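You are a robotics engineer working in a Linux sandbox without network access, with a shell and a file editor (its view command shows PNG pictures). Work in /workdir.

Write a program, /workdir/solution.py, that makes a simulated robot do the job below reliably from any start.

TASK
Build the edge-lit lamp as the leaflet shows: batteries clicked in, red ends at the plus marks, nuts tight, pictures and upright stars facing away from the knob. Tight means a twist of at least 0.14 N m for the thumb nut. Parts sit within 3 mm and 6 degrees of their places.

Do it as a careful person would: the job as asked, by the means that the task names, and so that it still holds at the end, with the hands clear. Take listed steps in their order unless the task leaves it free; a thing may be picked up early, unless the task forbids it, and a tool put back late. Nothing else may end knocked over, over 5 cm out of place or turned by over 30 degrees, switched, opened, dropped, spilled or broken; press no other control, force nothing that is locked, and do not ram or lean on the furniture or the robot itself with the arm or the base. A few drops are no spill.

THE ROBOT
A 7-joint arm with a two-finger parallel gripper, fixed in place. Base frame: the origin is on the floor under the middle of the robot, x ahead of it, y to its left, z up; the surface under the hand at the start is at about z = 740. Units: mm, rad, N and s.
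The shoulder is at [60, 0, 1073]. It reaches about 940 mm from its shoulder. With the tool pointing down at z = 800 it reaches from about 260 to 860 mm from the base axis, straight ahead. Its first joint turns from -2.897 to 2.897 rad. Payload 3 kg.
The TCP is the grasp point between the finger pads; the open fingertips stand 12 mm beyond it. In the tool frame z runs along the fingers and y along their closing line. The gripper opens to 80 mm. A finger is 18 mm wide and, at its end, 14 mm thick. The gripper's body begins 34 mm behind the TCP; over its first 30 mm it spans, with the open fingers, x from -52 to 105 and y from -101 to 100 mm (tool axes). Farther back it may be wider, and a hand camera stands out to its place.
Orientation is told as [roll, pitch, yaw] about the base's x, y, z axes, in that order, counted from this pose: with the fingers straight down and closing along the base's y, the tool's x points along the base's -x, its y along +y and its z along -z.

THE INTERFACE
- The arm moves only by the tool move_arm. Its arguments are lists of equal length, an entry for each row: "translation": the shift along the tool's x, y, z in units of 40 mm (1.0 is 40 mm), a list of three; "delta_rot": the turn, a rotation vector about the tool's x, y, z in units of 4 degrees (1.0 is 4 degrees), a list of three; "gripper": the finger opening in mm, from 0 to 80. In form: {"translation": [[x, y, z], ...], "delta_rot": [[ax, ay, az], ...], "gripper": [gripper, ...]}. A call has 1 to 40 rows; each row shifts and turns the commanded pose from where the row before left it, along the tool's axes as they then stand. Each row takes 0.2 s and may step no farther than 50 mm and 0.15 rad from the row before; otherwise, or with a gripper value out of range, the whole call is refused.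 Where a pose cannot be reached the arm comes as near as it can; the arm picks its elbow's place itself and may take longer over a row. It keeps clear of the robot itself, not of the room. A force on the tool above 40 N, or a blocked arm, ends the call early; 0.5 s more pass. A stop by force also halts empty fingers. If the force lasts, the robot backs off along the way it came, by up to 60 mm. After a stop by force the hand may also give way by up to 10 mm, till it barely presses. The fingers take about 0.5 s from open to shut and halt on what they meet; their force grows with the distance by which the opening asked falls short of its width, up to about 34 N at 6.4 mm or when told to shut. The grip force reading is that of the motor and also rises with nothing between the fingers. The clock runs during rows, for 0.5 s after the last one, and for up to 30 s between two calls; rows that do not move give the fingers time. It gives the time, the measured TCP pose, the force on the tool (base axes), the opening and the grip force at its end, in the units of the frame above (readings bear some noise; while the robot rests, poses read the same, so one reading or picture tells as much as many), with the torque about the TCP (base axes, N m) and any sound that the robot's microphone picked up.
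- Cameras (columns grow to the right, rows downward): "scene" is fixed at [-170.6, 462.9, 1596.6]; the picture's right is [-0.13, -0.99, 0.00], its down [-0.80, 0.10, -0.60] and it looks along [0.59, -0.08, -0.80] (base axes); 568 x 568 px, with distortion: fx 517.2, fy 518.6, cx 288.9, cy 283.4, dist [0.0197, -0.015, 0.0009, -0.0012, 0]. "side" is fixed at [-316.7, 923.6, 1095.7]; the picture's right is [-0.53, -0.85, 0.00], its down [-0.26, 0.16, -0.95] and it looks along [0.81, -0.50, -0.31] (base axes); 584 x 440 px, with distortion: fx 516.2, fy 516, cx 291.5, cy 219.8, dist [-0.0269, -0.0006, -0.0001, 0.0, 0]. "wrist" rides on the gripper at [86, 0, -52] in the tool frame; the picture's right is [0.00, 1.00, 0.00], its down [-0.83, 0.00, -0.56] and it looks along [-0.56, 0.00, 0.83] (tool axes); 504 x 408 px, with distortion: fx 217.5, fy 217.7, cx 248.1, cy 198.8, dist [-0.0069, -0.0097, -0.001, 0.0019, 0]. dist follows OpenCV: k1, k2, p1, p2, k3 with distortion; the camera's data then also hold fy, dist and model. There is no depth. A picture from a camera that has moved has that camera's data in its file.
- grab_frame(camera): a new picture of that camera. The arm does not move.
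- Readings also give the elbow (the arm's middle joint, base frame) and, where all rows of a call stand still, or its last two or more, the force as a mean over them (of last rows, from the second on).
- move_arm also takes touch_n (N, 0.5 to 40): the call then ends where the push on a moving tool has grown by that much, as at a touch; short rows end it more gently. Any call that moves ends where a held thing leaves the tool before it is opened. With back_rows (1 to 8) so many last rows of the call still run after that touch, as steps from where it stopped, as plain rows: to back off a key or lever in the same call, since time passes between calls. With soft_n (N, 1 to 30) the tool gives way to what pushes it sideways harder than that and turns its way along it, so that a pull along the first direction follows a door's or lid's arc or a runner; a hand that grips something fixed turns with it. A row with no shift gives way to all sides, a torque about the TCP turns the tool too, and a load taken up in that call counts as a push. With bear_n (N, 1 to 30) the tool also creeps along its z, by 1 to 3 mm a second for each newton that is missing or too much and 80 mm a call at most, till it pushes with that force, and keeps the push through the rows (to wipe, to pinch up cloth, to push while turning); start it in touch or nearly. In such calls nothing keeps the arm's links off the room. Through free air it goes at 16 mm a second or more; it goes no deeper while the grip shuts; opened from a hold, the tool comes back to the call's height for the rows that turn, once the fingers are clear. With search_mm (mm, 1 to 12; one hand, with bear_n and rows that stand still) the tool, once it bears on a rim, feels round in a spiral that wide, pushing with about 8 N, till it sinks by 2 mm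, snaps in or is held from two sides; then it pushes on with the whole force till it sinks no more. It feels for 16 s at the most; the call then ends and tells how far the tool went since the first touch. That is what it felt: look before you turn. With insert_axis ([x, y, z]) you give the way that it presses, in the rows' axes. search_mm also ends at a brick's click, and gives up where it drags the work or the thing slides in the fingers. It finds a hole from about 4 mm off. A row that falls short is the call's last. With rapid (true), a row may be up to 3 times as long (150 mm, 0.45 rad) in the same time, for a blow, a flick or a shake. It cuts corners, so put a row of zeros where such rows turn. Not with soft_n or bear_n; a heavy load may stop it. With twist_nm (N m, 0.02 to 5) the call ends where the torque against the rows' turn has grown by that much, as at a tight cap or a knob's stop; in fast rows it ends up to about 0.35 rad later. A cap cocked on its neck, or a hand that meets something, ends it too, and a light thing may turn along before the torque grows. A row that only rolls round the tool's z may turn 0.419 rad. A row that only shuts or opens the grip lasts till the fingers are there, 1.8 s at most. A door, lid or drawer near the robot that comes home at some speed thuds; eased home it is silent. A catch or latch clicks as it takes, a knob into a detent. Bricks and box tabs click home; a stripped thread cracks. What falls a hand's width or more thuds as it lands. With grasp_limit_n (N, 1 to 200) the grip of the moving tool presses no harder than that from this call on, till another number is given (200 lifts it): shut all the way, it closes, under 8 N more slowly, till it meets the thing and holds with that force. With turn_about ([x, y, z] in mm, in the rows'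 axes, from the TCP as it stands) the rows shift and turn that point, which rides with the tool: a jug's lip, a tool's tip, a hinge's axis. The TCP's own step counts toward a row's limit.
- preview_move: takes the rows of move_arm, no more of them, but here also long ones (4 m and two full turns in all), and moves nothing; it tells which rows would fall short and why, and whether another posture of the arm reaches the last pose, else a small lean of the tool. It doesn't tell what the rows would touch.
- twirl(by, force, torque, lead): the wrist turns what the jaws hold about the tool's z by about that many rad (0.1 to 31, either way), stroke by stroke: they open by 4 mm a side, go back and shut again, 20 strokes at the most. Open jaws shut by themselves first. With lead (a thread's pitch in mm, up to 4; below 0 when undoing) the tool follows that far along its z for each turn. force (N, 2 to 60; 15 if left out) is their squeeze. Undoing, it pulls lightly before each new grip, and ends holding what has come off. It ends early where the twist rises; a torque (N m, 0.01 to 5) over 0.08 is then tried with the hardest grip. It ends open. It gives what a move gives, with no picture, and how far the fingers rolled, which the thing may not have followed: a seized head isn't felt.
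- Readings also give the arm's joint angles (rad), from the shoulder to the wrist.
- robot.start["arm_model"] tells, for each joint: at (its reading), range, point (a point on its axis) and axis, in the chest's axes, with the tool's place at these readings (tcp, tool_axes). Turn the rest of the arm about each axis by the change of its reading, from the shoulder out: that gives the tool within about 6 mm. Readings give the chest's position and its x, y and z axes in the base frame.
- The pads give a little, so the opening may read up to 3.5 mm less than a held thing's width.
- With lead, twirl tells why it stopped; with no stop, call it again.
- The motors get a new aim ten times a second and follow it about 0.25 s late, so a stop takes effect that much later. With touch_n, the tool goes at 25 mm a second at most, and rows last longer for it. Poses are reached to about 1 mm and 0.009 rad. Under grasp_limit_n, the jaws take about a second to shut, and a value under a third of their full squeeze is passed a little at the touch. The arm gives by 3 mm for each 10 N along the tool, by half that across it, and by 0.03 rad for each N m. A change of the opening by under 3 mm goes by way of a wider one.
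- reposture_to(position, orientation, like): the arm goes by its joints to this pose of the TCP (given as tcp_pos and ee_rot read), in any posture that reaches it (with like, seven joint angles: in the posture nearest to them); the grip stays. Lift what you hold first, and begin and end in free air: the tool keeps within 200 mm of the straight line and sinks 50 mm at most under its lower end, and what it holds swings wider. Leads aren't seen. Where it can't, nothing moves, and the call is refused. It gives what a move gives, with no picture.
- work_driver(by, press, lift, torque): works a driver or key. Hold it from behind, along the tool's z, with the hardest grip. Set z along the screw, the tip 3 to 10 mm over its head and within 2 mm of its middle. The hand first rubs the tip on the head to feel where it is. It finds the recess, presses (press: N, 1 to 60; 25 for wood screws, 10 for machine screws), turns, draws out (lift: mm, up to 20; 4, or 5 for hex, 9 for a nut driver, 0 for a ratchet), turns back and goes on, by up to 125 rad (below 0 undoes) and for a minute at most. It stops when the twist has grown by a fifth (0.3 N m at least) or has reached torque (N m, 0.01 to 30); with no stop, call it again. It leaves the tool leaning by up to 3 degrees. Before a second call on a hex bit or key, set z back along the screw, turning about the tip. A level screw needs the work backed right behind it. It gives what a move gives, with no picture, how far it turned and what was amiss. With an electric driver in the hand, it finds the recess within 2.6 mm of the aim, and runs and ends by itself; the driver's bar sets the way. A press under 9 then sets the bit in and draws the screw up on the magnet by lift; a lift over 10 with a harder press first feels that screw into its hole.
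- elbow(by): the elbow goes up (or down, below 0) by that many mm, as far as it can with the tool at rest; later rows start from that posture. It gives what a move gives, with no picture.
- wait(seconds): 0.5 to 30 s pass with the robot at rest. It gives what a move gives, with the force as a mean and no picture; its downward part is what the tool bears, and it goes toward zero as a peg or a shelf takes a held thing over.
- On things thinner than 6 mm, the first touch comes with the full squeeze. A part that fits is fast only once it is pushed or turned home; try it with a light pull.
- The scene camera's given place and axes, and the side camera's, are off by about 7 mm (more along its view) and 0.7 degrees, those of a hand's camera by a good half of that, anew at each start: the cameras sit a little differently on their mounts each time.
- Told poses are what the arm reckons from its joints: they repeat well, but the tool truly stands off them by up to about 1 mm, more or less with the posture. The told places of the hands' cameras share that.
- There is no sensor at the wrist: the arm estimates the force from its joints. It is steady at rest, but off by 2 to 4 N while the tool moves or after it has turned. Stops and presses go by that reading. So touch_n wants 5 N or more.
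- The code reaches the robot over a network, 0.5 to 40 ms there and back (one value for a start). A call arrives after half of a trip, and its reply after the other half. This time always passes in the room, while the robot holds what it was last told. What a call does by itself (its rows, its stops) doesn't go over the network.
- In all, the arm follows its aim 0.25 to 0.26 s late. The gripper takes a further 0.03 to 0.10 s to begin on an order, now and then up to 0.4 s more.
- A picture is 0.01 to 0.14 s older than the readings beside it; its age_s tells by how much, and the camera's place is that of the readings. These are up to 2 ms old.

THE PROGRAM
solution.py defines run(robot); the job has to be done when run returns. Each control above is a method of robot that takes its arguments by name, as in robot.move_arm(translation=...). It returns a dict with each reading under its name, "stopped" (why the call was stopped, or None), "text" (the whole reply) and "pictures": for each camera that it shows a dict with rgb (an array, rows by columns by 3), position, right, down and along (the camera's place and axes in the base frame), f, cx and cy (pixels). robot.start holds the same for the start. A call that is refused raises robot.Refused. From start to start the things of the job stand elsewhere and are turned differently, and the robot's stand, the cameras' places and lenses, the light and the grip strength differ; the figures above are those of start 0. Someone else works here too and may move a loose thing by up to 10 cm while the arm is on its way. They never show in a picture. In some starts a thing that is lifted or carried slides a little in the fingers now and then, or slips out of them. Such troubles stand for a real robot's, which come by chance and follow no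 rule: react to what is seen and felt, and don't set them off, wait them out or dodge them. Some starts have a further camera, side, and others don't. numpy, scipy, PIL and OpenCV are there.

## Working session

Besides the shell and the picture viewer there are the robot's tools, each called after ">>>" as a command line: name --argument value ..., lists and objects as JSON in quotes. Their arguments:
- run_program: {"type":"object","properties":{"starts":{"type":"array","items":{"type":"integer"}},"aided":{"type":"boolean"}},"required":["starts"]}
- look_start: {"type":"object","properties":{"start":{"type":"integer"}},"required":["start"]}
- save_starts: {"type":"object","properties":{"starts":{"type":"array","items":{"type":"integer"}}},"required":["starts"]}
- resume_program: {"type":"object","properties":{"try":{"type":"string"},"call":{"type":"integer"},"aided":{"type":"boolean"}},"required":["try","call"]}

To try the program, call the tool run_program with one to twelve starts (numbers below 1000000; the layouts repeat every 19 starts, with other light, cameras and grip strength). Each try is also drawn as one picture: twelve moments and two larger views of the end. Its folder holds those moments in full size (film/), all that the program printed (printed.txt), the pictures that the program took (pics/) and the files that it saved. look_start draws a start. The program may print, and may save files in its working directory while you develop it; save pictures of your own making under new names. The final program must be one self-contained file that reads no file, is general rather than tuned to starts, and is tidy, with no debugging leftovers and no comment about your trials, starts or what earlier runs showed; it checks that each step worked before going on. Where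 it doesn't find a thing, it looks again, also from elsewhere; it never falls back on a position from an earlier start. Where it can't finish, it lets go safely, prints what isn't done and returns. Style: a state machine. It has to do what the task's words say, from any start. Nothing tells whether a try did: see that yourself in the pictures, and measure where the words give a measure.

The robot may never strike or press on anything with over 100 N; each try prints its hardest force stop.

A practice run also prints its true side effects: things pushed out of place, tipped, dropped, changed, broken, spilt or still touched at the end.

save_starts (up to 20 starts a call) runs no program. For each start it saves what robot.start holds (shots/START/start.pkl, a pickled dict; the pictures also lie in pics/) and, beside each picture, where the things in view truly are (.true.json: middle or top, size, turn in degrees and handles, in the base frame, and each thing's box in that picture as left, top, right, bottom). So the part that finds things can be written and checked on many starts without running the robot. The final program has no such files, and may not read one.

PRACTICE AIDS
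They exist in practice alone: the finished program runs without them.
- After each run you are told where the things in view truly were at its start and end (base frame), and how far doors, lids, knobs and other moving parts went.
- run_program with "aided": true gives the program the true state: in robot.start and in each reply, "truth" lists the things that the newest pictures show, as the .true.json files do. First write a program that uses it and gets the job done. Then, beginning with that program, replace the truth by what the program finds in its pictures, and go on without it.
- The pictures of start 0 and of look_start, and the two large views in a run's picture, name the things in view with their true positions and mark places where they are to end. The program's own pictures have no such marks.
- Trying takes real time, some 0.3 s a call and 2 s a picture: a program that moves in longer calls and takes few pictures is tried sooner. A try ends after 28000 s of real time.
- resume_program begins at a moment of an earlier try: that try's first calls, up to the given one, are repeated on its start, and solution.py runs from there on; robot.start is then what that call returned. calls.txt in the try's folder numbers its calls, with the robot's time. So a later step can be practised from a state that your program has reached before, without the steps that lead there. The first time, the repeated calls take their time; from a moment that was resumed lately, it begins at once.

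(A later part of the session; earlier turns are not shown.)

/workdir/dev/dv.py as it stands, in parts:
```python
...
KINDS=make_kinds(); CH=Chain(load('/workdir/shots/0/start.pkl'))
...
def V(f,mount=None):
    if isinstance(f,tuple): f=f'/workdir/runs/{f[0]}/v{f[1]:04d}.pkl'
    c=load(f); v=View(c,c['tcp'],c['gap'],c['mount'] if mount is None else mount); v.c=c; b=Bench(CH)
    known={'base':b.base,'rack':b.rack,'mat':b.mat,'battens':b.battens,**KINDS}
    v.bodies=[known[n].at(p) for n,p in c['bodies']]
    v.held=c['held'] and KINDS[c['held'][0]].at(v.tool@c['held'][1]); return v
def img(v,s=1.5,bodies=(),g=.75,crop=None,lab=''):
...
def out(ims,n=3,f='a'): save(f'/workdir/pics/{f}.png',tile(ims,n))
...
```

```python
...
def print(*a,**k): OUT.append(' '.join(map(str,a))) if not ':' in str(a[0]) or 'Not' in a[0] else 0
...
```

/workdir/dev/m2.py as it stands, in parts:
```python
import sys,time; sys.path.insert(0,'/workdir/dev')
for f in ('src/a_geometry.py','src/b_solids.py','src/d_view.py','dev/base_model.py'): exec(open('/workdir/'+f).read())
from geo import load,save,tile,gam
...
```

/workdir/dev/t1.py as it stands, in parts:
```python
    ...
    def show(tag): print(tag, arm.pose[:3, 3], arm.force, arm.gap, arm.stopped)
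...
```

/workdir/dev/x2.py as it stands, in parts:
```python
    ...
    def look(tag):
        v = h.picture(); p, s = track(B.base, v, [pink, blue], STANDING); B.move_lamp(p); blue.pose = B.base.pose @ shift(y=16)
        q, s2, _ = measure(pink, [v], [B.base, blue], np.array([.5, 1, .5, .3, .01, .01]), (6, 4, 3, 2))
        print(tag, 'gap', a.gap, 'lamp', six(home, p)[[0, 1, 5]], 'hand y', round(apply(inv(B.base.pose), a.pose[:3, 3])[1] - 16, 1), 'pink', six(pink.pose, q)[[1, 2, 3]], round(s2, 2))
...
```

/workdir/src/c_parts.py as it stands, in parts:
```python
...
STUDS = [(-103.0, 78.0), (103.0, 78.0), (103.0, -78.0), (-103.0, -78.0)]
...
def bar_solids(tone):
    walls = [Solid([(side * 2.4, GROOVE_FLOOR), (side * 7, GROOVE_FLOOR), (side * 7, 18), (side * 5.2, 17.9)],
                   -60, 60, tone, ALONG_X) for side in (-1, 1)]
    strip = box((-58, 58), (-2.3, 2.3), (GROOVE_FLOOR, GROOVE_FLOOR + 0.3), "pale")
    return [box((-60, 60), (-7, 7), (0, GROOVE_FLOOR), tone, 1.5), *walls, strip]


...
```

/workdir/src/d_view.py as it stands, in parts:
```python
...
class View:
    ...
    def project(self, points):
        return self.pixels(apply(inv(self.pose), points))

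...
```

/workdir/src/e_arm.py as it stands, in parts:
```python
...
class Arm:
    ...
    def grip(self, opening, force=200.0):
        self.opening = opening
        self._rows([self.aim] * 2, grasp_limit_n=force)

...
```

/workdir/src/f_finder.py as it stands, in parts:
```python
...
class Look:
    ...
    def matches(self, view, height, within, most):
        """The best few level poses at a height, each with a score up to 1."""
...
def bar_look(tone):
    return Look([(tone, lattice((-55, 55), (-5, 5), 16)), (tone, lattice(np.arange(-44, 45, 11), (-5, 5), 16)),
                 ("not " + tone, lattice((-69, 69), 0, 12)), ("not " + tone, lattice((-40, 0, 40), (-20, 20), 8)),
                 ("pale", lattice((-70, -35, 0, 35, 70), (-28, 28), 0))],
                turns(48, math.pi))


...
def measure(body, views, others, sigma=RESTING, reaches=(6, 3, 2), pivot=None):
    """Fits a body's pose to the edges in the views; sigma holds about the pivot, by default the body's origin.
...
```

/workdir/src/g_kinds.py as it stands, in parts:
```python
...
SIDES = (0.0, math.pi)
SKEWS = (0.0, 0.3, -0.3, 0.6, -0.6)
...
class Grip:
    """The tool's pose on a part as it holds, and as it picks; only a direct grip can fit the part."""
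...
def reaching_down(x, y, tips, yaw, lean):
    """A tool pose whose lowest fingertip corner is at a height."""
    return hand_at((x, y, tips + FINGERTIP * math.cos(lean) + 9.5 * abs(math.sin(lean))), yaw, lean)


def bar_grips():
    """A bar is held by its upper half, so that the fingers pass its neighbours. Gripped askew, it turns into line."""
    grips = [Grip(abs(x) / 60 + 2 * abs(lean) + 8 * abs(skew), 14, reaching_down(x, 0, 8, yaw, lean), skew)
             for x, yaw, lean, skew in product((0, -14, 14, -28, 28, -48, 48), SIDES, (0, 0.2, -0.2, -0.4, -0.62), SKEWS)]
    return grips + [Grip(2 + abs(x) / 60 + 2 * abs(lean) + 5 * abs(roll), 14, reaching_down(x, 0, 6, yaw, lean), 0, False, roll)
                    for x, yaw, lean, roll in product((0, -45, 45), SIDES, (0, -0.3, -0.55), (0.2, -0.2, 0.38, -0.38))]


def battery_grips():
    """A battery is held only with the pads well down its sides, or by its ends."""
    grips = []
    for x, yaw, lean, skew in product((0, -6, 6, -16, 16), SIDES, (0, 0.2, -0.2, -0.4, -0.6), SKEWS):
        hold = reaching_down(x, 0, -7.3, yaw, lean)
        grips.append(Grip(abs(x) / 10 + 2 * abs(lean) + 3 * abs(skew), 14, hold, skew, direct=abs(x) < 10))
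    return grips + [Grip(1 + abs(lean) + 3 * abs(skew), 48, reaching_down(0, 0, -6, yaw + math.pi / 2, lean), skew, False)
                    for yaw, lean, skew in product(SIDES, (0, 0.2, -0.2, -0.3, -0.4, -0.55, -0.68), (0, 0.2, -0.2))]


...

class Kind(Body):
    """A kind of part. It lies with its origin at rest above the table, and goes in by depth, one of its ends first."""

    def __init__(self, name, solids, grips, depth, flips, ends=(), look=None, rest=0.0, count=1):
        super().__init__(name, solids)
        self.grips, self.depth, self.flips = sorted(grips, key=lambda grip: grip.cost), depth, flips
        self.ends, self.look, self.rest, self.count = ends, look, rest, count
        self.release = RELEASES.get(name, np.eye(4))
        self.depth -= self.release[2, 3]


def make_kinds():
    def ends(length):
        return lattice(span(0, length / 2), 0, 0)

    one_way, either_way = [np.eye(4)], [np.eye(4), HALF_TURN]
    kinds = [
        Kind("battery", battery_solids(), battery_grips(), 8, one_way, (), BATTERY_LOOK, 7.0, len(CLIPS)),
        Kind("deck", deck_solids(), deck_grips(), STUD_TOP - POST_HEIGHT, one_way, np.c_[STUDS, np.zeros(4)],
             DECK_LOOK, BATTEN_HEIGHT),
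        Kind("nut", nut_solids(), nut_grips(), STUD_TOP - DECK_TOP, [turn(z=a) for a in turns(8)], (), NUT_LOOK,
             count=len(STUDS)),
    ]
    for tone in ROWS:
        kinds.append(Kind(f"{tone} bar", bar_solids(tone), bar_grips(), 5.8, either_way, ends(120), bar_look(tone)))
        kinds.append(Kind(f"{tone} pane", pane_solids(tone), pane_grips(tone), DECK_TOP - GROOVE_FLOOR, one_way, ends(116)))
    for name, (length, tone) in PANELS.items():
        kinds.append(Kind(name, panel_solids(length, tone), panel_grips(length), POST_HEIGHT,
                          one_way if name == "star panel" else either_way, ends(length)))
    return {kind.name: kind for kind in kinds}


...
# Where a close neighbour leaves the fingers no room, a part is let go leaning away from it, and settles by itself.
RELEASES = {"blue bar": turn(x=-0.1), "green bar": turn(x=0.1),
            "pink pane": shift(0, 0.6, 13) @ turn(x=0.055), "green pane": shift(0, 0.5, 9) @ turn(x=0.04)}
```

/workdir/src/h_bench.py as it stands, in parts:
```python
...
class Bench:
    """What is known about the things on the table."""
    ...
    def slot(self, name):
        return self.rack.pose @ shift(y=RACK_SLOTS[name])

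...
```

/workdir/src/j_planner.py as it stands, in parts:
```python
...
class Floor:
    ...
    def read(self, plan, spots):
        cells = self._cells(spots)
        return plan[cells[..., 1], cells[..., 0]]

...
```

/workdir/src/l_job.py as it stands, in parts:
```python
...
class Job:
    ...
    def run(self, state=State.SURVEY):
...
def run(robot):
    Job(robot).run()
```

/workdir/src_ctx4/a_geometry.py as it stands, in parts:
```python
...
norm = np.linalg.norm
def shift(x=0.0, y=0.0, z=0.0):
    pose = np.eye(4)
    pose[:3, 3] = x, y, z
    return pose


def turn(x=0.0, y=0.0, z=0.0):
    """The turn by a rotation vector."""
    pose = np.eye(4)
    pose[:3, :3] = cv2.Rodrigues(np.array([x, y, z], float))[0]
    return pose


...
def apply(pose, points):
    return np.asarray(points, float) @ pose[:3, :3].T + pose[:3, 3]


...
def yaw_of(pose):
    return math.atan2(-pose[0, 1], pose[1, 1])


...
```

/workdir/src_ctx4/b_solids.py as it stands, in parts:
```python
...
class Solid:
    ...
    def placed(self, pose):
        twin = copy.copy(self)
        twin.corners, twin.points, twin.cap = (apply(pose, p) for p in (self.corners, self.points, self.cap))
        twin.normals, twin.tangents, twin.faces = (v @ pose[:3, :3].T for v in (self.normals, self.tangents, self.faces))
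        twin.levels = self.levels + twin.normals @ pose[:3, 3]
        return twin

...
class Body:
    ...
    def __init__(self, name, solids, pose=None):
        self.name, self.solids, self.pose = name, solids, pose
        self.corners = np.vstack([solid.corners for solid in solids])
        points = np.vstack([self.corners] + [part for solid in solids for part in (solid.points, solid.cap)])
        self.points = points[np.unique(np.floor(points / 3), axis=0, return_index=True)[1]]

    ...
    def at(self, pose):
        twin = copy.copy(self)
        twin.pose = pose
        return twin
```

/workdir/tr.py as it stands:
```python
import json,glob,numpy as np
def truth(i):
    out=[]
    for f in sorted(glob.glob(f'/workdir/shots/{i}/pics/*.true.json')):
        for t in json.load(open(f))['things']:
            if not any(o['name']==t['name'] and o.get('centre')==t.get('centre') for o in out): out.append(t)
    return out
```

```bash
cd /workdir && cat src/l_job.py; cat dev/hooks.py dev/dv.py dev/v.py dev/raw.sh dev/st2.py dev/ls.py dev/l1.py build.sh
```

```text
# ---------------------------------------------------------------------------- the job

# Rounds of pictures: the distance from the shoulder, and bearings from where the fixed camera looks.
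SURVEY_ROUNDS = ((600, (-0.33, 0.1, 0.53)), (470, (-0.35, 0.0, 0.35, 0.7)), (730, (-0.25, 0.0, 0.3, 0.7)))
RACK_PULLS = (28, 45, 65, 90, 120, 150)
STEPS_BEFORE_PANELS = len(ROWS) + len(CLIPS)
# Limits for each of the leaflet's steps.
MOST_SETBACKS, MOST_CHOICES = 8, 25


class State(Enum):
    SURVEY = auto()
    CHOOSE = auto()
    PLACE_BASE = auto()
    PULL_RACK = auto()
    PULL_DECK = auto()
    PICK = auto()
    PARK = auto()
    FIT = auto()
    TIGHTEN = auto()
    VERIFY = auto()
    PRESS = auto()
    REGRIP_NUT = auto()
    RECOVER = auto()
    SEARCH = auto()
    RETURN_RACK = auto()
    FINISH = auto()
    GIVE_UP = auto()


class Job:
    """The state machine. Each state is a method that does its work and names the next state."""

    def __init__(self, robot):
        self.hand, self.refused = Handler(robot), robot.Refused
        self.bench, self.floor = self.hand.bench, None
        self.plan, self.seat, self.sought, self.rack_home = None, None, None, None
        # Steps whose part is in the lamp but may not be home, was felt to be home, or is a nut not yet tight.
        self.doubtful, self.felt, self.slack = set(), set(), set()
        self.reached, self.setbacks, self.choices = 0, 0, 0

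    @property
    def step(self):
        """The first of the leaflet's steps that isn't done, or None."""
        undone = {*range(len(STEPS))} - {*self.bench.fitted} | self.doubtful | self.slack
        return min(undone, default=None)

    def run(self, state=State.SURVEY):
        while state:
            try:
                note('STATE', state.name); state is State.CHOOSE and dump(self)
                state = getattr(self, state.name.lower())()
            except (Setback, self.refused) as trouble:
                print(f"{state.name}: {trouble}"); note('SETBACK', trouble)
                self.setbacks += 1
                if state is State.GIVE_UP:
                    return
                state = State.RECOVER if self.setbacks <= MOST_SETBACKS else State.GIVE_UP

    def survey(self):
        hand, bench, views = self.hand, self.bench, []
        scene = View(hand.arm.picture("scene"))
        middle = hand.chain.bearing(scene.ground(scene.centre, bench.table)[0])
        for distance, bearings in SURVEY_ROUNDS:
            first = not views
            views += hand.sweep(middle + np.array(bearings), distance)
            if self.floor is None and not self._find_stations(views):
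                continue
            bench.find_parts(views, only_missing=not first)
            self.floor = Floor(bench, views)
            note('found', [(p.name, p.pose[:3, 3].round().tolist()) for p in bench.loose], bench.table, six(MOUNT, hand.mount))
            if not any(bench.missing(name) for name in bench.kinds):
                return State.CHOOSE
        if self.floor is None:
            raise Setback("the base and the rack were not both found")
        if self.step not in (None, *bench.fitted) and not bench.named(STEPS[self.step][0]):
            self.setbacks += MOST_SETBACKS // 2
            raise Setback(f"no {STEPS[self.step][0]} was found")
        return State.CHOOSE

    def _find_stations(self, views):
        """Finds the base, the rack and the mat, and calibrates the camera on the base."""
        hand, bench = self.hand, self.bench
        bases = bench.search(bench.base, BASE_LOOK, bench.table + PLATE_HEIGHT, views)
        if not (bases and bench.find_rack(views)):
            return False
        bench.base.pose = bases[0]
        hand.calibrate()
        for view in views:
            view.pose = view.tool @ hand.mount
        bench.find_rack(views)
        self.rack_home = bench.rack.pose
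        bench.mat.pose = next(iter(bench.search(bench.mat, MAT_LOOK, bench.table, views, least=0.66)), None)
        return True

    def choose(self):
        bench, step = self.bench, self.step
        if step is None:
            return State.RETURN_RACK
        if step > self.reached:
            self.reached, self.setbacks, self.choices = step, 0, 0
        self.choices += 1
        if self.choices > MOST_CHOICES:
            return State.GIVE_UP
        self.sought, self.seat = bench.fitted.get(step), None
        if step in self.doubtful:
            return State.PRESS
        if step in self.slack:
            return State.REGRIP_NUT
        name = STEPS[step][0]
        if not bench.named(name):
            return State.SURVEY
        self.sought = bench.named(name)[0]
        if step <= STEPS_BEFORE_PANELS and self.floor.base_margin() < (-10 if bench.fitted else 0):
            return State.PLACE_BASE
        if self._plan_step():
            return State.PICK
        return State.PULL_DECK if name == "deck" else State.PULL_RACK

    def _plan_step(self):
        """Plans to fit the next part, or else to bring it where it is easier to take; false if neither can be done."""
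        bench, (name, seat) = self.bench, STEPS[self.step]
        parts = bench.named(name)
        self.plan = best_plan(bench, parts, [bench.base.pose @ seat @ parts[0].release @ flip for flip in parts[0].flips])
        if self.plan:
            self.seat = inv(bench.base.pose) @ self.plan.goal
            return True
        return name not in (*RACK_SLOTS, "deck") and self._plan_parking(parts)

    def _plan_parking(self, parts, shunned=()):
        """Plans to put one of the parts where it is out of the way and easy to take; false if none can be taken."""
        plans = [best_plan(self.bench, [part], self.floor.parking(part, shunned), direct=False) for part in parts]
        self.plan, self.seat = min(filter(None, plans), key=lambda plan: plan.cost, default=None), None
        return self.plan is not None

    def _clear_away(self, parts, shunned):
        if not self._plan_parking(parts, shunned):
            raise Setback(f"the {parts[0].name} is in the way and can't be reached")
        return State.PICK

    def place_base(self):
        bench, self.sought = self.bench, self.bench.base
        way, blocking = self.floor.base_way()
        note(' base way', six(way[0], way[-1]), [p.name for p in blocking])
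        if blocking:
            return self._clear_away(blocking, [bench.base.at(pose) for pose in way])
        plan = best_plan(bench, [bench.base], way[-1:])
        if plan is None:
            raise Setback("no post of the base can be reached")
        self.hand.slide_base(plan, way)
        self.hand.look_at_lamp()
        return State.CHOOSE

    def _helps(self, rack_pose):
        """Whether the next part could be taken with the rack at another pose."""
        now = self.bench.rack.pose
        self.bench.move_rack(rack_pose)
        possible = self._plan_step()
        self.bench.move_rack(now)
        return possible

    def pull_rack(self):
        bench, rack = self.bench, self.bench.filled_rack()
        pulled = -apply(inv(self.rack_home), rack.pose[:3, 3])[1]
        distance = next((distance for distance in RACK_PULLS if pulled + distance < RACK_PULLS[-1] + 10
                         and self._helps(rack.pose @ shift(y=6 - distance))), None)
        if distance is None or not bench.named("green pane"):
            raise Setback(f"the {STEPS[self.step][0]} can't be reached")
        way = [rack.at(rack.pose @ shift(y=-y)) for y in np.linspace(10, distance + 5, 6)]
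        blocking = [body for body in bench.bodies(bench.rack, *bench.racked())
                    if min(moved.distance(apply(body.pose, body.points)) for moved in way) < 2]
        note(' pull', distance, [p.name for p in blocking])
        if any(body not in bench.loose for body in blocking):
            raise Setback(f"the {blocking[0].name} is in the rack's way")
        if blocking:
            return self._clear_away(blocking, way)
        self.sought, self.seat = bench.rack, None
        bench.move_rack(self.hand.push(bench.rack, BEHIND_GREEN_PANE, -distance))
        self.hand.look_at_rack()
        return State.CHOOSE

    def pull_deck(self):
        deck = self.bench.named("deck")[0]
        if norm((deck.pose - self.bench.battens.pose)[:2, 3]) > 40:
            raise Setback("the deck can't be reached")
        deck.pose = self.hand.push(deck, BEYOND_DECK_SLOT, -35)
        self.bench.find_parts([self.hand.view_of(deck.pose[:3, 3], distance=320.0)])
        note(' deck at', [six(self.bench.battens.pose, d.pose) for d in self.bench.named("deck")])
        return State.CHOOSE

    def pick(self):
        g = self.plan.grip; note('STEP', self.step, self.plan.part.name, 'PARK' * (self.seat is None), 'cost', round(self.plan.cost, 1), 'grip', g.hold[:3, 3].round(), g.hold[:3, 2], round(g.hold[0, 0], 1), 'skew', offset(g.hold, g.pick)[3:].round(1))
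        self.sought = self.plan.part
        self.hand.take(self.plan)
        self.doubtful &= {*self.bench.fitted}
        return State.PARK if self.seat is None else State.FIT

    def park(self):
        self.hand.put_down(self.plan.goal)
        return State.CHOOSE

    def fit(self):
        hand, part = self.hand, self.plan.part
        hand.align(self.seat)
        if part.name == "battery":
            short = 0.0 if hand.click_in(self.seat) else math.inf
        else:
            short = hand.lower(self.seat)
        if short > max(SEAT_TOLERANCE, 0.3 * part.depth):
            raise Setback(f"the {part.name} did not go in")
        if part.name == "nut":
            self._enter(part, doubtful=False)
            return State.TIGHTEN
        hand.let_go()
        self._enter(part, doubtful=short > SEAT_TOLERANCE)
        return State.VERIFY

    def _seated(self, part):
        """The part of this step as it lies in its seat, turned the way it was to be let go."""
        seat = STEPS[self.step][1]
        return part.at(self.bench.base.pose @ flat(*seat[:3, 3], yaw_of(self.seat)))

    def _enter(self, part, doubtful):
        """Notes that the part of this step is in the lamp."""
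        step = self.step
        self.bench.fitted[step] = self._seated(part)
        if doubtful:
            self.doubtful.add(step)
        if part.name == "nut":
            self.slack.add(step)

    def tighten(self):
        step, rolled = self.step, self.hand.tighten()
        note(' rolled', round(rolled, 1))
        self.slack.remove(step)
        if rolled < 0.85 * THREAD_ANGLE:
            self.doubtful.add(step)
        self.hand.let_go()
        return State.VERIFY

    def verify(self):
        """Looks whether the newest part sits in its place, and whether the others that lie open still do."""
        bench, view = self.bench, self.hand.look_at_lamp()
        newest, deck = next(reversed(bench.fitted)), bench.lamp()
        for step, part in bench.fitted.items():
            covered = deck is not bench.base and part.pose[2, 3] < deck.pose[2, 3] and not part.name.endswith("pane")
            if step == newest or not (covered or step in self.felt):
                seen = self.hand.shows_in_place(part, view)
                if not seen and (seen is not None or step == newest):
                    self.doubtful.add(step)
        return State.CHOOSE

    def press(self):
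        """Presses a doubtful part home and feels its height. What stays proud is taken up again."""
        bench, step = self.bench, self.step
        part = bench.fitted[step]
        proud = self.hand.press(part)
        note(' PROUD', part.name, proud)
        if proud is not None and proud < -3:
            bench.remove(part)
            self.doubtful.remove(step)
            self.slack.discard(step)
            raise Setback(f"the {part.name} is not in its place")
        if proud is None or proud < SEAT_TOLERANCE + 0.5:
            self.doubtful.remove(step)
            self.felt.add(step)
            return State.CHOOSE
        if part.name == "nut":
            self.slack.add(step)
            return State.REGRIP_NUT
        self.plan, self.seat = best_plan(bench, [part], [part.pose]), inv(bench.base.pose) @ part.pose @ part.release
        if self.plan is None:
            raise Setback(f"the {part.name} does not sit in its place")
        self.plan.grip = self.plan.grip.higher(proud)
        return State.PICK

    def regrip_nut(self):
        bench, step = self.bench, self.step
        nut = bench.fitted[step]
        plan = best_plan(bench, [nut], [nut.pose])
        if plan is None:
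            raise Setback("the nut can't be reached")
        self.doubtful.add(step)
        self.hand.grasp(plan)
        return State.TIGHTEN

    def recover(self):
        hand = self.hand
        if not hand.held:
            hand.let_go()
            return State.SURVEY if self.floor is None else State.SEARCH
        hand.go(raised(hand.arm.aim, hand.held.depth + 10), speed=40)
        if self.seat is not None and self.setbacks % 3 == 0:
            self.plan.goal, self.seat = self.plan.part.pose, None
        if self.seat is None:
            return State.PARK
        hand.look_at_lamp()
        return State.FIT

    def search(self):
        """Looks for the thing last gone for: where it lay and, if it was lost on the way, where it was to go."""
        hand, bench, thing = self.hand, self.bench, self.sought
        if thing in (None, bench.base, *bench.fitted.values()) or self.step in bench.fitted:
            hand.look_at_lamp()
        elif thing is bench.rack or thing.name in RACK_SLOTS:
            view = hand.look_at_rack()
            if thing is not bench.rack and bench.missing(thing.name):
                sheet = thing.at(bench.slot(thing.name))
                bench.loose += [sheet] if hand.shows_in_place(sheet, view) else []
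        else:
            bench.find_parts([hand.view_of(thing.pose[:3, 3], distance=300.0)])
        if thing and thing.name in bench.kinds and bench.missing(thing.name):
            view = hand.look_at_lamp()
            if self.seat is not None and hand.shows_in_place(self._seated(thing), view):
                self._enter(thing, doubtful=True)
            bench.find_parts([view], only_missing=True)
        return State.CHOOSE

    def return_rack(self):
        bench = self.bench
        distance = -apply(inv(self.rack_home), bench.rack.pose[:3, 3])[1]
        if distance < 35:
            return State.FINISH
        self.sought = bench.rack
        bench.move_rack(self.hand.push(bench.rack, BEFORE_RACK_STEP, distance))
        self.hand.look_at_rack()
        return State.RETURN_RACK

    def finish(self):
        self.hand.stand_clear()
        print("The lamp is built.")

    def give_up(self):
        first = len(STEPS) if self.step is None else self.step
        print("Not done:", ", ".join(name for name, _ in STEPS[first:]) or "putting the rack back")
        if self.hand.held:
            self.hand.put_down(self.plan.part.pose)
        else:
            self.hand.let_go()
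        self.hand.stand_clear()


def run(robot):
    Job(robot).run()


# ---- development hooks (not part of the final program)
import pickle, time, sys
np.set_printoptions(precision=2, suppress=True, linewidth=200)
class Logged:
    """counts calls, logs them"""
    def __init__(s, robot): s.r = robot; s.n = 0; s.start = robot.start; s.Refused = robot.Refused; s.log = open('log.txt', 'w'); s.t = 0; s.truth = None
    def __getattr__(s, k):
        f = getattr(s.r, k)
        def g(**kw):
            o = f(**kw); s.n += 1; s.t = o.get('t', s.t)
            if s.t > 3000: raise SystemExit('dev time cap')
            if k == 'twirl' or 'heard' in o['text']: s.log.write('   RAW ' + repr({a: b for a, b in o.items() if a not in ('text', 'pictures', 'tcp_pos', 'ee_rot', 'joint angles', 'elbow', 'chest position', 'chest axes', 'truth')})[:700] + '\n')
            if o.get('truth'): s.truth = o['truth']
            if k != 'grab_frame':
                extra = [l for l in o['text'].split('\n') if not l.startswith(('t:', 'tcp', 'ee_', 'contact', 'wrist_t', 'finger_g', 'grasp_f', 'joint a', 'elbow', 'chest', 'joints allow', 'mean force'))]
                opts = {a: b for a, b in kw.items() if a not in ('translation', 'delta_rot', 'gripper', 'position', 'orientation', 'like')}
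                s.log.write(f"  {s.n} t{s.t} {k[:4]} {len(kw.get('gripper', []))} {opts} {o['tcp_pos']} {o['ee_rot']} F{o['contact_force']} T{o['wrist_torque']} g{o['finger_gap']}/{o['grasp_force']} {' | '.join(extra)[:260]}\n"); s.log.flush()
            return o
        return g
LOG = None
def note(*a):
    LOG.log.write(' '.join(str(x) for x in a) + '\n'); LOG.log.flush()
_pic = Worker.picture
def _picture(self):
    p = dict(self.arm.picture('wrist')); p['tcp'] = self.arm.pose[:3, 3].copy(); p['gap'] = self.arm.gap; p['mount'] = self.mount
    p['bodies'] = [(b.name, b.pose) for b in self.bench.bodies()]; p['held'] = self.held and (self.held.name, self.held.pose); p['table'] = self.bench.table
    p['truth'] = LOG.truth
    pickle.dump(p, open(f'v{LOG.n:04d}.pkl', 'wb')); note(f'  {LOG.n} picture')
    return View(p, p['tcp'], p['gap'], self.mount)
Worker.picture = _picture
def six(a, b): return (offset(a, b) * [1, 1, 1, 1e3, 1e3, 1e3]).round(1)
def dump(job):
    w = job.hand; B = w.bench; F = job.floor
    pickle.dump(dict(mount=w.mount, table=B.table, aim=w.arm.aim, opening=w.arm.opening, fixed=[b.pose for b in (B.base, B.rack, B.mat, B.battens)], loose=[(p.name, p.pose) for p in B.loose],
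        fitted={i: (p.name, p.pose) for i, p in B.fitted.items()}, floor=(F.corner, F.strange), home=job.rack_home, sets=(job.doubtful, job.felt, job.slack)), open(f's{LOG.n:04d}.pkl', 'wb')); note('  state', LOG.n)
def restore_bench(B, s):
    B.table = s['table']; B.base.pose, B.rack.pose, B.mat.pose, B.battens.pose = s['fixed']; B.loose = [B.kinds[n].at(p) for n, p in s['loose']]; B.fitted = {i: B.kinds[n].at(p) for i, (n, p) in s['fitted'].items()}
    F = Floor.__new__(Floor); F.bench = B; F.corner, F.strange = s['floor']; st = np.arange(0, 1400, CELL); F.spots = F.corner + st + 1j * st[:, None]; return F
def restore(job, f):
    s = pickle.load(open(f, 'rb')); w = job.hand; w.mount, w.arm.aim, w.arm.opening, job.rack_home = s['mount'], s['aim'], s['opening'], s['home']; job.floor = restore_bench(job.bench, s); job.doubtful, job.felt, job.slack = s.get('sets', (set(), set(), set()))
def run(robot):
    global LOG
    LOG = Logged(robot); job = Job(LOG)
    import glob
    if robot.start['t'] > 0:
        for f in sorted(glob.glob('/workdir/runs/*/s0*.pkl'), reverse=True):
            if norm(pickle.load(open(f, 'rb'))['aim'][:3, 3] - robot.start['tcp_pos']) < 2.2 and f' t{robot.start["t"]} ' in open(f[:-9] + 'log.txt').read():
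                LOG.n = int(f[-8:-4]); restore(job, f); note('restored', f); return job.run(State.CHOOSE)
        raise SystemExit('no state')
    job.run()
import sys,glob,time,os; sys.path[:0]=['/workdir','/workdir/dev']
for f in sorted(glob.glob('/workdir/src/[a-z]_*.py')): exec(compile(open(f).read(),f,'exec'))
from geo import load,save,tile,gam
from tr import truth
np.set_printoptions(precision=2,suppress=True,linewidth=200)
KINDS=make_kinds(); CH=Chain(load('/workdir/shots/0/start.pkl'))
def pics(d): return sorted(glob.glob(f'/workdir/runs/{d}/v*.pkl'))
def V(f,mount=None):
    if isinstance(f,tuple): f=f'/workdir/runs/{f[0]}/v{f[1]:04d}.pkl'
    c=load(f); v=View(c,c['tcp'],c['gap'],c['mount'] if mount is None else mount); v.c=c; b=Bench(CH)
    known={'base':b.base,'rack':b.rack,'mat':b.mat,'battens':b.battens,**KINDS}
    v.bodies=[known[n].at(p) for n,p in c['bodies']]
    v.held=c['held'] and KINDS[c['held'][0]].at(v.tool@c['held'][1]); return v
def img(v,s=1.5,bodies=(),g=.75,crop=None,lab=''):
    im=cv2.resize(gam(np.clip(v.rgb*190,0,255),g),None,fx=s,fy=s,interpolation=cv2.INTER_CUBIC)
    for b in bodies:
        e=Edges(v,b,[o for o in [*v.bodies,v.held] if o and o.name!=b.name],2)
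        if not len(e.points): continue
        T=inv(v.pose)@b.pose
        for p,m in zip(v.pixels(apply(T,e.points)),e.misfit(T)): cv2.circle(im,tuple(int(x) for x in((p+.5)*s*16-8)),10,(0,255,0) if abs(m)<.6 else (255,0,0),-1,cv2.LINE_AA,4)
    if crop: im=im[int(crop[1]*s):int(crop[3]*s),int(crop[0]*s):int(crop[2]*s)]
    im=np.ascontiguousarray(im); cv2.putText(im,lab,(3,14),0,.5,(255,255,0),1); return im
def out(ims,n=3,f='a'): save(f'/workdir/pics/{f}.png',tile(ims,n))
def six(a,b): return offset(a,b)*[1,1,1,1e3,1e3,1e3]
def note(*a): pass
exec((lambda s:s[s.index('def restore_bench'):s.index('def restore(')])(open('/workdir/dev/hooks.py').read()))
# v.py RUN n1 n2 ... [-s scale] [-c x0,y0,x1,y1] [-n cols] [-r raw] : pictures with model edges
exec(open('/workdir/dev/dv.py').read())
a=sys.argv[1:]; opt={}
while len(a)>1 and a[-2].startswith('-'): opt[a[-2]]=a[-1]; a=a[:-2]
ims=[]; run=None
for x in a:
    if '_' in x or x[0]=='r': run=x if '_' in x else os.path.basename(sorted(glob.glob('/workdir/runs/*_start'+x[1:]))[-1]); continue
    v=V((run,int(x))); bs=[] if '-r' in opt else [b for b in [*v.bodies,v.held] if b and ('-b' not in opt or any(k in b.name for k in opt['-b'].split(',')))]
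    ims.append(img(v,float(opt.get('-s',1.5)),bs,crop=[int(c) for c in opt['-c'].split(',')] if '-c' in opt else None,lab=f'{run[-2:]} {x}'))
out(ims,int(opt.get('-n',2)))
#!/bin/bash
# raw.sh START FROM TO [RUN]: every call, short
d=$(ls -d /workdir/runs/${4:-*}_start$1 | tail -1)
awk -v a=$2 -v b=$3 '{ if ($1 ~ /^[0-9]+$/) n=$1; if (n>=a && n<=b) print }' $d/log.txt | grep -v 'STATE\|^  state\|RAW\|^found' | sed "s/, /,/g; s/{}//; s/  */ /g; s/the force on the tool changed by as much.*/TOUCH/; s/'//g; s/{grasp_limit_n: 200.0}/GRIP/; s/ T\[[^]]*\]//; s/: /:/g; s/ t[0-9.]* / /; s/move/m/; s/{touch_n:/{/; s/stopped in row/@/" | cut -c1-150
# st2.py RUNGLOB NAME : per-attempt lines for one kind of step
import sys,re,glob
for f in sorted(glob.glob(f'/workdir/runs/{sys.argv[1]}/log.txt')):
    on=False; o=[]; n=0
    for l in open(f):
        w=re.sub(r'[\[\]]',' ',l).split()
        if not w: continue
        if w[0].isdigit(): n=int(w[0]); continue
        if w[0]=='STEP':
            on=any(k in l for k in sys.argv[2].split(','))
            if on: o.append('\n  '+f'@{n} '+' '.join(w[2:]).replace('grip','g').replace('skew 0. 0. 0.','').replace('cost','c').replace('. ',' ')+' |')
        elif on and w[0] in sys.argv[3].split(','): o.append(w[0][:2]+'('+','.join(x.rstrip('.') for x in w[1:] if x not in ('the','did','not'))+')'+(f'@{n}' if w[0] in('SEATED','SETBACK') else ''))
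    if o: print(f.split('/')[3][4:],' '.join(o)[:int(sys.argv[4]) if len(sys.argv)>4 else 900])
exec(open('/workdir/dev/dv.py').read())
for a in sys.argv[1:]:
    if a[0]=='r': d=sorted(glob.glob('/workdir/runs/*_start'+a[1:]))[-1]; continue
    f=max(x for x in glob.glob(d+'/s0*.pkl') if int(x[-8:-4])<=int(a)); s=load(f)
    print(f[-8:-4],'base',s['fixed'][0][:3,3].round(),' '.join(f"{n}{p[:3,3].round().astype(int).tolist()}{math.degrees(yaw_of(p)):.0f}" for n,p in s['loose'] if n not in RACK_SLOTS).replace(', ',','))
exec(open('/workdir/dev/dv.py').read())
def about(p,t): return shift(*p)@t@shift(*-np.array(p))
for i,ns in ((38,(410,430,450)),(39,(469,493,504)),(42,(404,424,478,489)),(44,(390,410,421)),(48,(435,455,466))):
  for n in ns:
    v=V((f'016_start{i}',n)); B={b.name:b for b in v.bodies}; deck=B['deck']; p,sh=track(deck,v,[b for b in v.bodies if b is not deck],STANDING)
    base=flat(*p[:2,3],B['base'].pose[2,3],yaw_of(p)); deck.pose=raised(base,POST_HEIGHT); o=[]
    panes=[KINDS[t+' pane'].at(base@shift(0,ROWS[t],GROOVE_FLOOR)) for t in ROWS if t+' pane' not in B or norm((B[t+' pane'].pose-base)[:2,3])<60]
    for b in panes:
        oth=[deck]+[x for x in panes if x is not b]; R=[]
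        for r in (0,.035,-.035,.07,-.07,.11,-.11,.15):
            q,sh,db=measure(b.at(b.pose@about((0,0,10),turn(x=r))),[v],oth,SEATED,(4,2)); c=(0,0,b.corners[:,2].max()/2)
            R.append((sh,r,(apply(inv(b.pose)@q,c)-c),six(b.pose,q)[3]))
        R.sort(key=lambda x:-x[0]); o.append(f'{b.name[:2]} '+' '.join(f'{s:.2f}:y{d[1]:.1f},z{d[2]:.1f}' for s,r,d,ro in R[:3]))
    print(i,n,' | '.join(o))
#!/bin/bash
# build.sh FILES... -> solution.py
cd /workdir; cat "$@" > solution.py; python -c "import ast;ast.parse(open('solution.py').read())" && wc -l solution.py
```

```bash
cd /workdir && python - <<'E'
import re
p='src/g_kinds.py'; s=open(p).read()
s=s.replace('''    grips = [Grip(abs(x) / 60 + 2 * abs(lean) + 8 * abs(skew), 14, reaching_down(x, 0, 8, yaw, lean), skew)
''','''    grips = [Grip(abs(x) / 60 + 2 * abs(lean) + 8 * abs(skew), 14, reaching_down(x, 0, 8, yaw, lean), skew, not skew)
''')
s=s.replace("14, hold, skew, direct=abs(x) < 10))","14, hold, skew, abs(x) < 10 and not skew))")
a=s.index('class Kind(Body):'); b=s.index('def make_kinds')
s=s[:a]+'''class Kind(Body):
    """A kind of part. It lies with its origin at rest above the table, and goes in by depth, one of its ends first."""

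    def __init__(self, name, solids, grips, depth, flips, ends=(), look=None, rest=0.0, count=1):
        super().__init__(name, solids)
        self.grips, self.flips = sorted(grips, key=lambda grip: grip.cost), flips
        self.ends, self.look, self.rest, self.count = ends, look, rest, count
        self.release = RELEASES.get(name, np.eye(4))
        self.depth = depth - self.release[2, 3]
        self.leans = LEANS.get(name.split()[-1], [np.eye(4)])

    def may_topple(self):
        """Gives the kind its four postures, each a quarter turn about its x from the one before."""
        postures = [self] + [self._toppled(quarters) for quarters in (1, 2, 3)]
        for posture in postures:
            posture.postures = postures
        return self

    def _toppled(self, quarters):
        roll = turn(x=quarters * math.pi / 2)
        low, high = apply(roll, self.corners).min(0), apply(roll, self.corners).max(0)
        place, (length, width, _) = shift(0, -(low[1] + high[1]) / 2, -low[2]) @ roll, high - low
        grips = [Grip(abs(x) / 60 + 2 * abs(lean) + 8 * abs(skew), width, reaching_down(x, 0, 3, yaw, lean), skew, False)
                 for x, yaw, lean, skew in product(np.unique(np.trunc(length / 60) * np.arange(-24, 25, 12)),
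                                                   SIDES, (0, 0.2, -0.2, -0.4, -0.62), SKEWS)]
        twin = Kind(self.name, [solid.placed(place) for solid in self.solids], grips, 0, self.flips, (), self.look)
        twin.quarters = quarters
        return twin


'''+s[b:]
s=s.replace("             count=len(STUDS)),\n","             count=len(STUDS)).may_topple(),\n")
s=s.replace('''        kinds.append(Kind(f"{tone} bar", bar_solids(tone), bar_grips(), 5.8, either_way, ends(120), bar_look(tone)))
''','''        bar = Kind(f"{tone} bar", bar_solids(tone), bar_grips(), 5.8, either_way, ends(120), bar_look(tone))
        kinds.append(bar.may_topple())
''')
a=s.index('RELEASES = ')
s=s[:a]+'''RELEASES = {"blue bar": shift(0, -0.45, 1.25) @ turn(x=-0.18), "green bar": shift(0, 0.45, 1.25) @ turn(x=0.18),
            "pink pane": shift(0, 0.6, 13) @ turn(x=0.055), "green pane": shift(0, 0.5, 9) @ turn(x=0.04)}
# How a part may stand in its seat: a bar can wedge between its walls, and a pane leans within the play of its slot.
LEANS = {"bar": [np.eye(4)] + [shift(0, side * 0.84, 2) @ turn(x=side * 0.29) for side in (-1, 1)],
         "pane": [shift(z=10) @ turn(x=roll) @ shift(z=-10) for roll in (0, 0.035, -0.035, 0.07, -0.07, 0.11, -0.11)]}
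'''
open(p,'w').write(s)
p='src/b_solids.py'; s=open(p).read()
s=s.replace('''        self.name, self.solids, self.pose = name, solids, pose
''','''        self.name, self.solids, self.pose = name, solids, pose
        self.postures, self.quarters = [], 0
''')
open(p,'w').write(s)
E
dev/raw.sh 43 45 75; grep -n "picture" runs/016_start43/log.txt | awk '{print $2}' | tr '\n' ' '; echo; dev/raw.sh 40 160 185
```

```text
 45 m 5 [346.1,468.7,780.7] [-0.002,0.003,0.659] F[0.0,0.2,1.3] g27.9/0.0 
 46 m 7 {8.0} [346.0,468.7,759.8] [-0.002,0.003,0.659] F[-0.7,2.1,-0.4] g27.9/0.1 
 47 m 2 GRIP [346.0,468.6,759.8] [-0.002,0.003,0.659] F[-0.8,1.8,-0.3] g13.3/35.7 
 48 m 5 [346.2,468.8,794.9] [-0.002,0.001,0.659] F[0.0,1.2,-1.8] g0.0/27.9 
SETBACK the pink bar slipped out of the fingers
 49 m 2 GRIP [346.2,468.7,794.7] [-0.002,0.003,0.659] F[-0.3,1.0,-2.0] g11.9/0.1 
 50 m 3 [345.9,468.2,824.4] [-0.002,0.003,0.659] F[-0.2,1.7,-1.2] g11.9/0.1 
 51 repo 0 [365.7,499.8,968.4] [-0.001,0.295,1.019] F[0.6,1.8,-2.4] g11.9/0.1 
 52 m 2 [365.5,499.8,968.1] [-0.002,0.297,1.019] F[0.5,2.3,-2.8] g11.9/0.1 
 53 picture
 base way [-28.3 -14.1 0. 0. 0. 0. ] [pink bar]
STEP 0 pink bar PARK cost 0.0 grip [ 0. 0. 20.] [ 0. 0. -1.] -1.0 skew [0. 0. 0.]
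 54 repo 0 [352.8,460.3,812.9] [-0.004,0.002,0.695] F[0.3,2.0,-0.4] g11.9/0.1 
 55 m 2 [352.8,460.0,804.3] [-0.003,0.002,0.691] F[0.3,1.3,-1.6] g11.9/0.0 
 56 picture
 seen pink bar [0. 0. 0. 0. 0. 0.] 0.0
SETBACK the pink bar is not where it was
 57 m 2 GRIP [352.7,460.1,804.3] [-0.004,0.002,0.693] F[0.3,1.5,-1.2] g24.1/0.0 
 58 m 4 [352.7,459.9,834.6] [-0.004,0.002,0.691] F[-0.4,1.5,-0.8] g24.1/0.0 
 59 repo 0 [372.1,490.6,968.5] [-0.003,0.3,1.005] F[0.4,1.8,-3.0] g24.1/0.0 
 60 m 2 [372.1,490.6,968.4] [-0.003,0.3,1.004] F[0.1,2.5,-2.6] g24.1/0.1 
 61 picture
 base way [-28.3 -14.1 0. 0. 0. 0. ] []
 62 repo 0 [561.4,597.2,831.3] [-0.005,-0.003,-0.782] F[-1.0,3.7,1.5] g24.1/0.0 
 63 m 3 [561.4,597.1,819.5] [-0.005,-0.003,-0.78] F[-2.8,4.3,0.7] g24.1/0.0 
 64 picture
 seen base [ 0.2 0.4 0.7 -0.2 0.3 -1. ] 0.96
 65 m 5 [561.6,596.9,797.2] [0.0,0.002,-0.786] F[-0.3,2.6,1.2] g34.0/0.1 
 66 m 7 {8.0} [561.5,597.2,775.9] [0.0,0.002,-0.786] F[-1.0,0.8,0.5] g34.0/0.1 
 67 m 2 GRIP [561.6,597.2,776.0] [0.0,0.0,-0.784] F[-0.3,1.1,0.2] g20.1/36.4 
 68 m 9 [532.0,605.5,775.4] [0.0,-0.004,-0.77] F[2.6,-0.7,0.0] g20.1/35.8 
 69 m 2 GRIP [531.0,606.5,775.8] [0.0,-0.003,-0.78] F[-2.2,0.5,-0.6] g32.0/0.1 
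 70 m 3 [531.0,606.0,805.1] [-0.002,-0.004,-0.778] F[-1.0,1.3,-1.1] g32.0/0.0 
 71 m 1 [530.9,606.6,831.3] [0.0,-0.003,-0.78] F[-1.4,0.5,-0.2] g32.0/0.0 
 72 repo 0 [556.9,490.7,944.3] [0.0,0.099,0.782] F[-0.4,-2.4,-3.6] g32.0/0.1 
 73 m 2 [557.0,490.9,944.0] [0.0,0.101,0.78] F[-0.2,-2.0,-2.5] g32.0/0.1 
 74 picture
 seen base [ 3.4 0.3 -0.1 -0.7 -0.3 15.5] 0.98
STEP 0 pink bar cost 0.6 grip [28. 0. 20.] [ 0. 0. -1.] -1.0 skew [0. 0. 0.]
 75 repo 0 [419.6,557.7,812.9] [0.0,0.0,0.689] F[-0.7,-1.9,-3.4] g32.0/0.0 
4 7 10 13 16 19 22 29 44 53 56 61 64 74 77 85 94 97 105 114 117 126 129 133 136 139 142 145 148 151 154 159 162 166 169 172 177 180 184 187 190 195 198 202 205 208 211 214 217 220 223 228 231 235 238 241 246 249 253 256 259 264 267 271 274 277 282 285 289 292 295 298 301 304 307 310 
 160 picture
 161 repo 0 [397.1,496.3,1059.6] [0.0,0.222,0.972] F[-0.5,2.2,-3.3] g0.0/27.5 
 162 m 2 [397.7,495.8,1059.5] [0.002,0.222,0.971] F[0.6,1.3,-3.6] g0.0/28.4 
 163 picture
 164 repo 0 [158.9,592.0,1059.0] [0.002,0.219,1.403] F[-0.1,1.5,-2.5] g0.0/28.7 
 165 m 2 [160.0,591.3,1059.4] [0.0,0.219,1.403] F[-1.1,0.1,-2.5] g0.0/27.5 
 166 picture
STEP 2 green bar cost 0.8 grip [ 0. 0. 20.] [ 0. 0. -1.] -1.0 skew [0. 0. 0.]
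 167 repo 0 [252.9,617.5,813.4] [-0.002,0.0,1.54] F[-1.2,1.4,-1.4] g0.0/27.7 
 168 m 2 [253.0,617.8,804.7] [-0.002,0.0,1.54] F[-1.6,0.1,-1.8] g0.0/27.4 
 169 picture
 seen green bar [ 0.6 -8.6 0. 0. -0. -1. ] 0.28
SETBACK the green bar is not where it was
 170 m 2 GRIP [252.9,617.8,804.6] [-0.002,0.0,1.54] F[-1.2,0.2,-2.0] g11.9/0.1 
 171 m 4 [252.3,616.8,834.7] [-0.002,0.0,1.54] F[1.2,1.0,-2.9] g11.9/0.2 
 172 repo 0 [263.1,652.7,969.5] [0.0,0.3,1.267] F[0.4,0.9,-2.5] g11.9/0.0 
 173 m 2 [263.2,652.5,969.0] [0.0,0.302,1.267] F[-0.7,1.2,-1.8] g11.9/0.1 
 174 picture
 175 repo 0 [519.4,533.8,945.1] [0.0,0.1,0.859] F[-2.9,2.0,-6.3] g11.9/0.2 
 176 m 2 [519.4,533.9,945.0] [0.0,0.1,0.859] F[-2.7,2.4,-6.1] g11.9/0.1 
 177 picture
 seen base [-0.1 -0.2 0.2 -0.2 -0.1 0.2] 0.96
 SEATED green bar [-0. 0. 0. 0. 0. 0.] 0.0
STEP 2 green bar cost 1.3 grip [-28. 0. 20.] [ 0. 0. -1.] 1.0 skew [0. 0. 0.]
 178 repo 0 [251.4,613.1,813.4] [0.002,0.0,-1.6] F[-2.0,0.7,-2.5] g11.9/0.1 
 179 m 2 [251.5,613.6,805.0] [0.002,0.0,-1.602] F[0.3,2.3,-3.9] g11.9/0.0 
 180 picture
 seen green bar [-0. -9.5 -0. 0. -0. -1.8] 0.35
SETBACK the green bar is not where it was
 181 m 2 GRIP [251.4,613.4,804.7] [0.002,0.0,-1.602] F[0.7,2.2,-4.0] g24.0/0.1 
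 182 m 4 [251.1,613.3,834.9] [0.002,0.0,-1.602] F[0.3,2.0,-1.3] g24.0/0.1 
 183 repo 0 [262.9,676.7,968.5] [0.0,0.3,1.279] F[0.1,2.3,-2.8] g24.0/0.1 
 184 m 2 [262.9,676.7,968.6] [0.002,0.3,1.281] F[0.2,2.9,-3.5] g24.0/0.0 
 185 picture
```

```bash
cd /workdir && cat > dev/q1.py <<'E'
exec(open('/workdir/dev/dv.py').read())
def test(run,n,name,show=None):
    v=V((run,n)); B=Bench(CH); B.table=v.c['table']; K=KINDS[name]; oth=[b for b in v.bodies if b.name!=name]
    o=[]
    for sc,p in K.look.matches(v,B.table,lambda q:np.ones(len(q),bool),1):
        R=[measure(t.at(p),[v],oth,reaches=(8,4,2)) for t in K.postures]
        print(run[-2:],n,name,'d%.0f'%norm((p-v.pose)[:3,3]),'score %.2f'%sc,' '.join(f'{r[1]:.2f}' for r in R),'yaw %.2f'%yaw_of(p),p[:2,3].round())
        c=v.project(p[:3,3]); k=int(np.argmax([r[1] for r in R]))
        if show is not None: show.append(img(v,2.5,[],crop=(max(0,c[0]-90),max(0,c[1]-60),c[0]+90,c[1]+60),lab=f'{n} q{k}'))
ims=[]
for n in (44,53,56,61,77,85): test('016_start43',n,'pink bar',ims if n in(53,56) else None)
for n in (166,169,174,180,185): test('016_start40',n,'green bar',ims if n in (169,174) else None)
out([cv2.resize(i,(450,300)) for i in ims],2)
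E
python dev/q1.py; grep -A12 -i "truly\|true" runs/016_start43/*.txt | grep -i "bar" | head -8; ls runs/016_start43 | grep -v pkl
```

```text
43 44 pink bar d141 score 0.99 0.99 0.57 0.92 0.60 yaw 0.65 [344. 468.]
43 53 pink bar d301 score 1.00 1.00 0.67 0.98 0.67 yaw 0.72 [352. 459.]
43 56 pink bar d506 score 0.78 0.00 0.00 0.00 0.00 yaw 0.07 [778. 372.]
43 61 pink bar d324 score 1.00 0.98 0.64 0.88 0.66 yaw 0.69 [396. 537.]
43 77 pink bar d126 score 1.00 0.97 0.60 0.89 0.60 yaw 0.69 [395. 538.]
43 85 pink bar d112 score 0.95 0.05 0.56 0.37 0.62 yaw 2.36 [546. 470.]
40 166 green bar d413 score 0.98 0.34 0.98 0.75 0.97 yaw 1.52 [250. 617.]
40 169 green bar d143 score 0.86 0.10 0.98 0.26 0.95 yaw 1.57 [248. 617.]
40 174 green bar d305 score 0.98 0.12 1.00 0.19 1.00 yaw 1.54 [249. 617.]
40 180 green bar d140 score 0.92 0.17 0.92 0.48 0.95 yaw 1.53 [249. 621.]
40 185 green bar d304 score 0.98 0.10 1.00 0.18 1.00 yaw 1.54 [250. 617.]
calls.txt
film
film.png
log.txt
pics
printed.txt
solution.py
```

```bash
cd /workdir && dev/raw.sh 43 76 100 | cut -c1-110; python dev/v.py r43 85 94 r40 169 180 -r 1 -s 1.2
```

```text
 76 m 2 [419.5,557.7,804.3] [0.0,0.002,0.689] F[0.0,-2.0,-1.7] g32.0/0.1 
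 77 picture
 seen pink bar [-0.5 0.6 0.1 -0.3 -1. -1.7] 0.97
 78 m 5 [418.4,558.1,781.9] [0.0,0.002,0.689] F[-0.1,-2.2,-2.3] g27.9/0.1 
 79 m 7 {8.0} [418.2,557.6,759.4] [0.0,0.002,0.689] F[-0.3,1.3,-0.5] g27.9/0.0 
 80 m 2 GRIP [418.2,557.6,759.4] [0.0,0.002,0.689] F[0.3,1.6,-0.3] g13.3/35.5 
 81 m 5 [418.6,556.9,794.2] [0.0,0.002,0.689] F[-0.6,0.1,-1.2] g13.3/35.7 
 82 m 2 [418.7,557.8,840.0] [0.0,0.002,0.689] F[0.8,1.2,-1.1] g13.3/36.2 
 83 repo 0 [562.9,452.8,839.8] [0.0,0.0,-0.759] F[-1.0,4.4,1.1] g13.3/36.2 
 84 m 6 [563.7,453.5,785.3] [0.0,0.0,-0.768] F[-2.4,3.2,3.0] g13.3/35.9 
 85 picture
 seen base [-0.6 0.7 0.4 -1.2 -0.5 0.2] 0.96
 held [-0. 0.2 -0.3 -0.1 -1.9 1.3] 0.95
 86 m 40 [562.6,455.2,773.8] [-0.005,-0.032,-0.756] F[-0.4,0.4,0.8] g13.3/36.2 
 87 m 18 [562.4,454.9,770.7] [0.0,0.0,-0.768] F[-1.2,2.8,2.0] g13.3/35.8 
 entered [ 0.9 0. 1.7 -0.1 -1.9 1.6]
 88 m 3 {8.0} [562.4,454.9,770.3] [0.0,0.0,-0.77] F[-0.7,-0.7,0.3] g13.3/36.0 @ 3:TOUCH
 short 0.2
 89 m 2 GRIP [562.4,454.9,770.3] [0.0,0.0,-0.77] F[-0.3,-0.1,-0.3] g25.2/0.0 
 90 m 4 [562.9,454.8,800.3] [0.0,0.0,-0.77] F[0.6,-0.7,-1.1] g25.2/0.1 
 91 m 1 [562.4,454.5,812.6] [0.0,0.0,-0.77] F[-0.5,0.8,-1.2] g25.2/0.0 
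 92 repo 0 [559.7,489.9,943.7] [0.0,0.105,0.777] F[1.8,-2.8,-4.3] g25.2/0.1 
 93 m 2 [560.0,489.8,943.9] [0.0,0.103,0.775] F[1.5,-1.8,-3.6] g25.2/0.0 
 94 picture
 seen base [ 0.3 -1.3 0. -0.8 -0.2 -2.7] 0.99
 SEATED pink bar [-0.1 0.5 1.2 -5.6 5. 0.5] 0.89
STEP 1 blue bar cost 0.8 grip [ 0. 0. 20.] [ 0. 0. -1.] -1.0 skew [0. 0. 0.]
 95 repo 0 [327.8,608.5,813.6] [0.002,0.0,2.423] F[2.6,-4.9,-5.2] g25.2/0.0 
 96 m 2 [328.5,608.8,805.0] [0.007,0.0,2.422] F[1.8,-4.6,-5.0] g25.2/0.1 
 97 picture
 seen blue bar [ 0.8 -0.4 -0.9 -0.2 -1.1 -1. ] 0.98
 98 m 5 [328.6,609.2,781.0] [-0.002,0.002,2.423] F[3.0,-4.0,-4.2] g28.2/0.0 
 99 m 7 {8.0} [328.6,609.4,759.1] [-0.002,0.002,2.423] F[-0.2,-1.0,-0.8] g28.2/0.0 
 100 m 2 GRIP [328.7,609.3,759.0] [-0.002,0.002,2.423] F[-1.1,-0.9,-1.0] g13.3/36.2 
```

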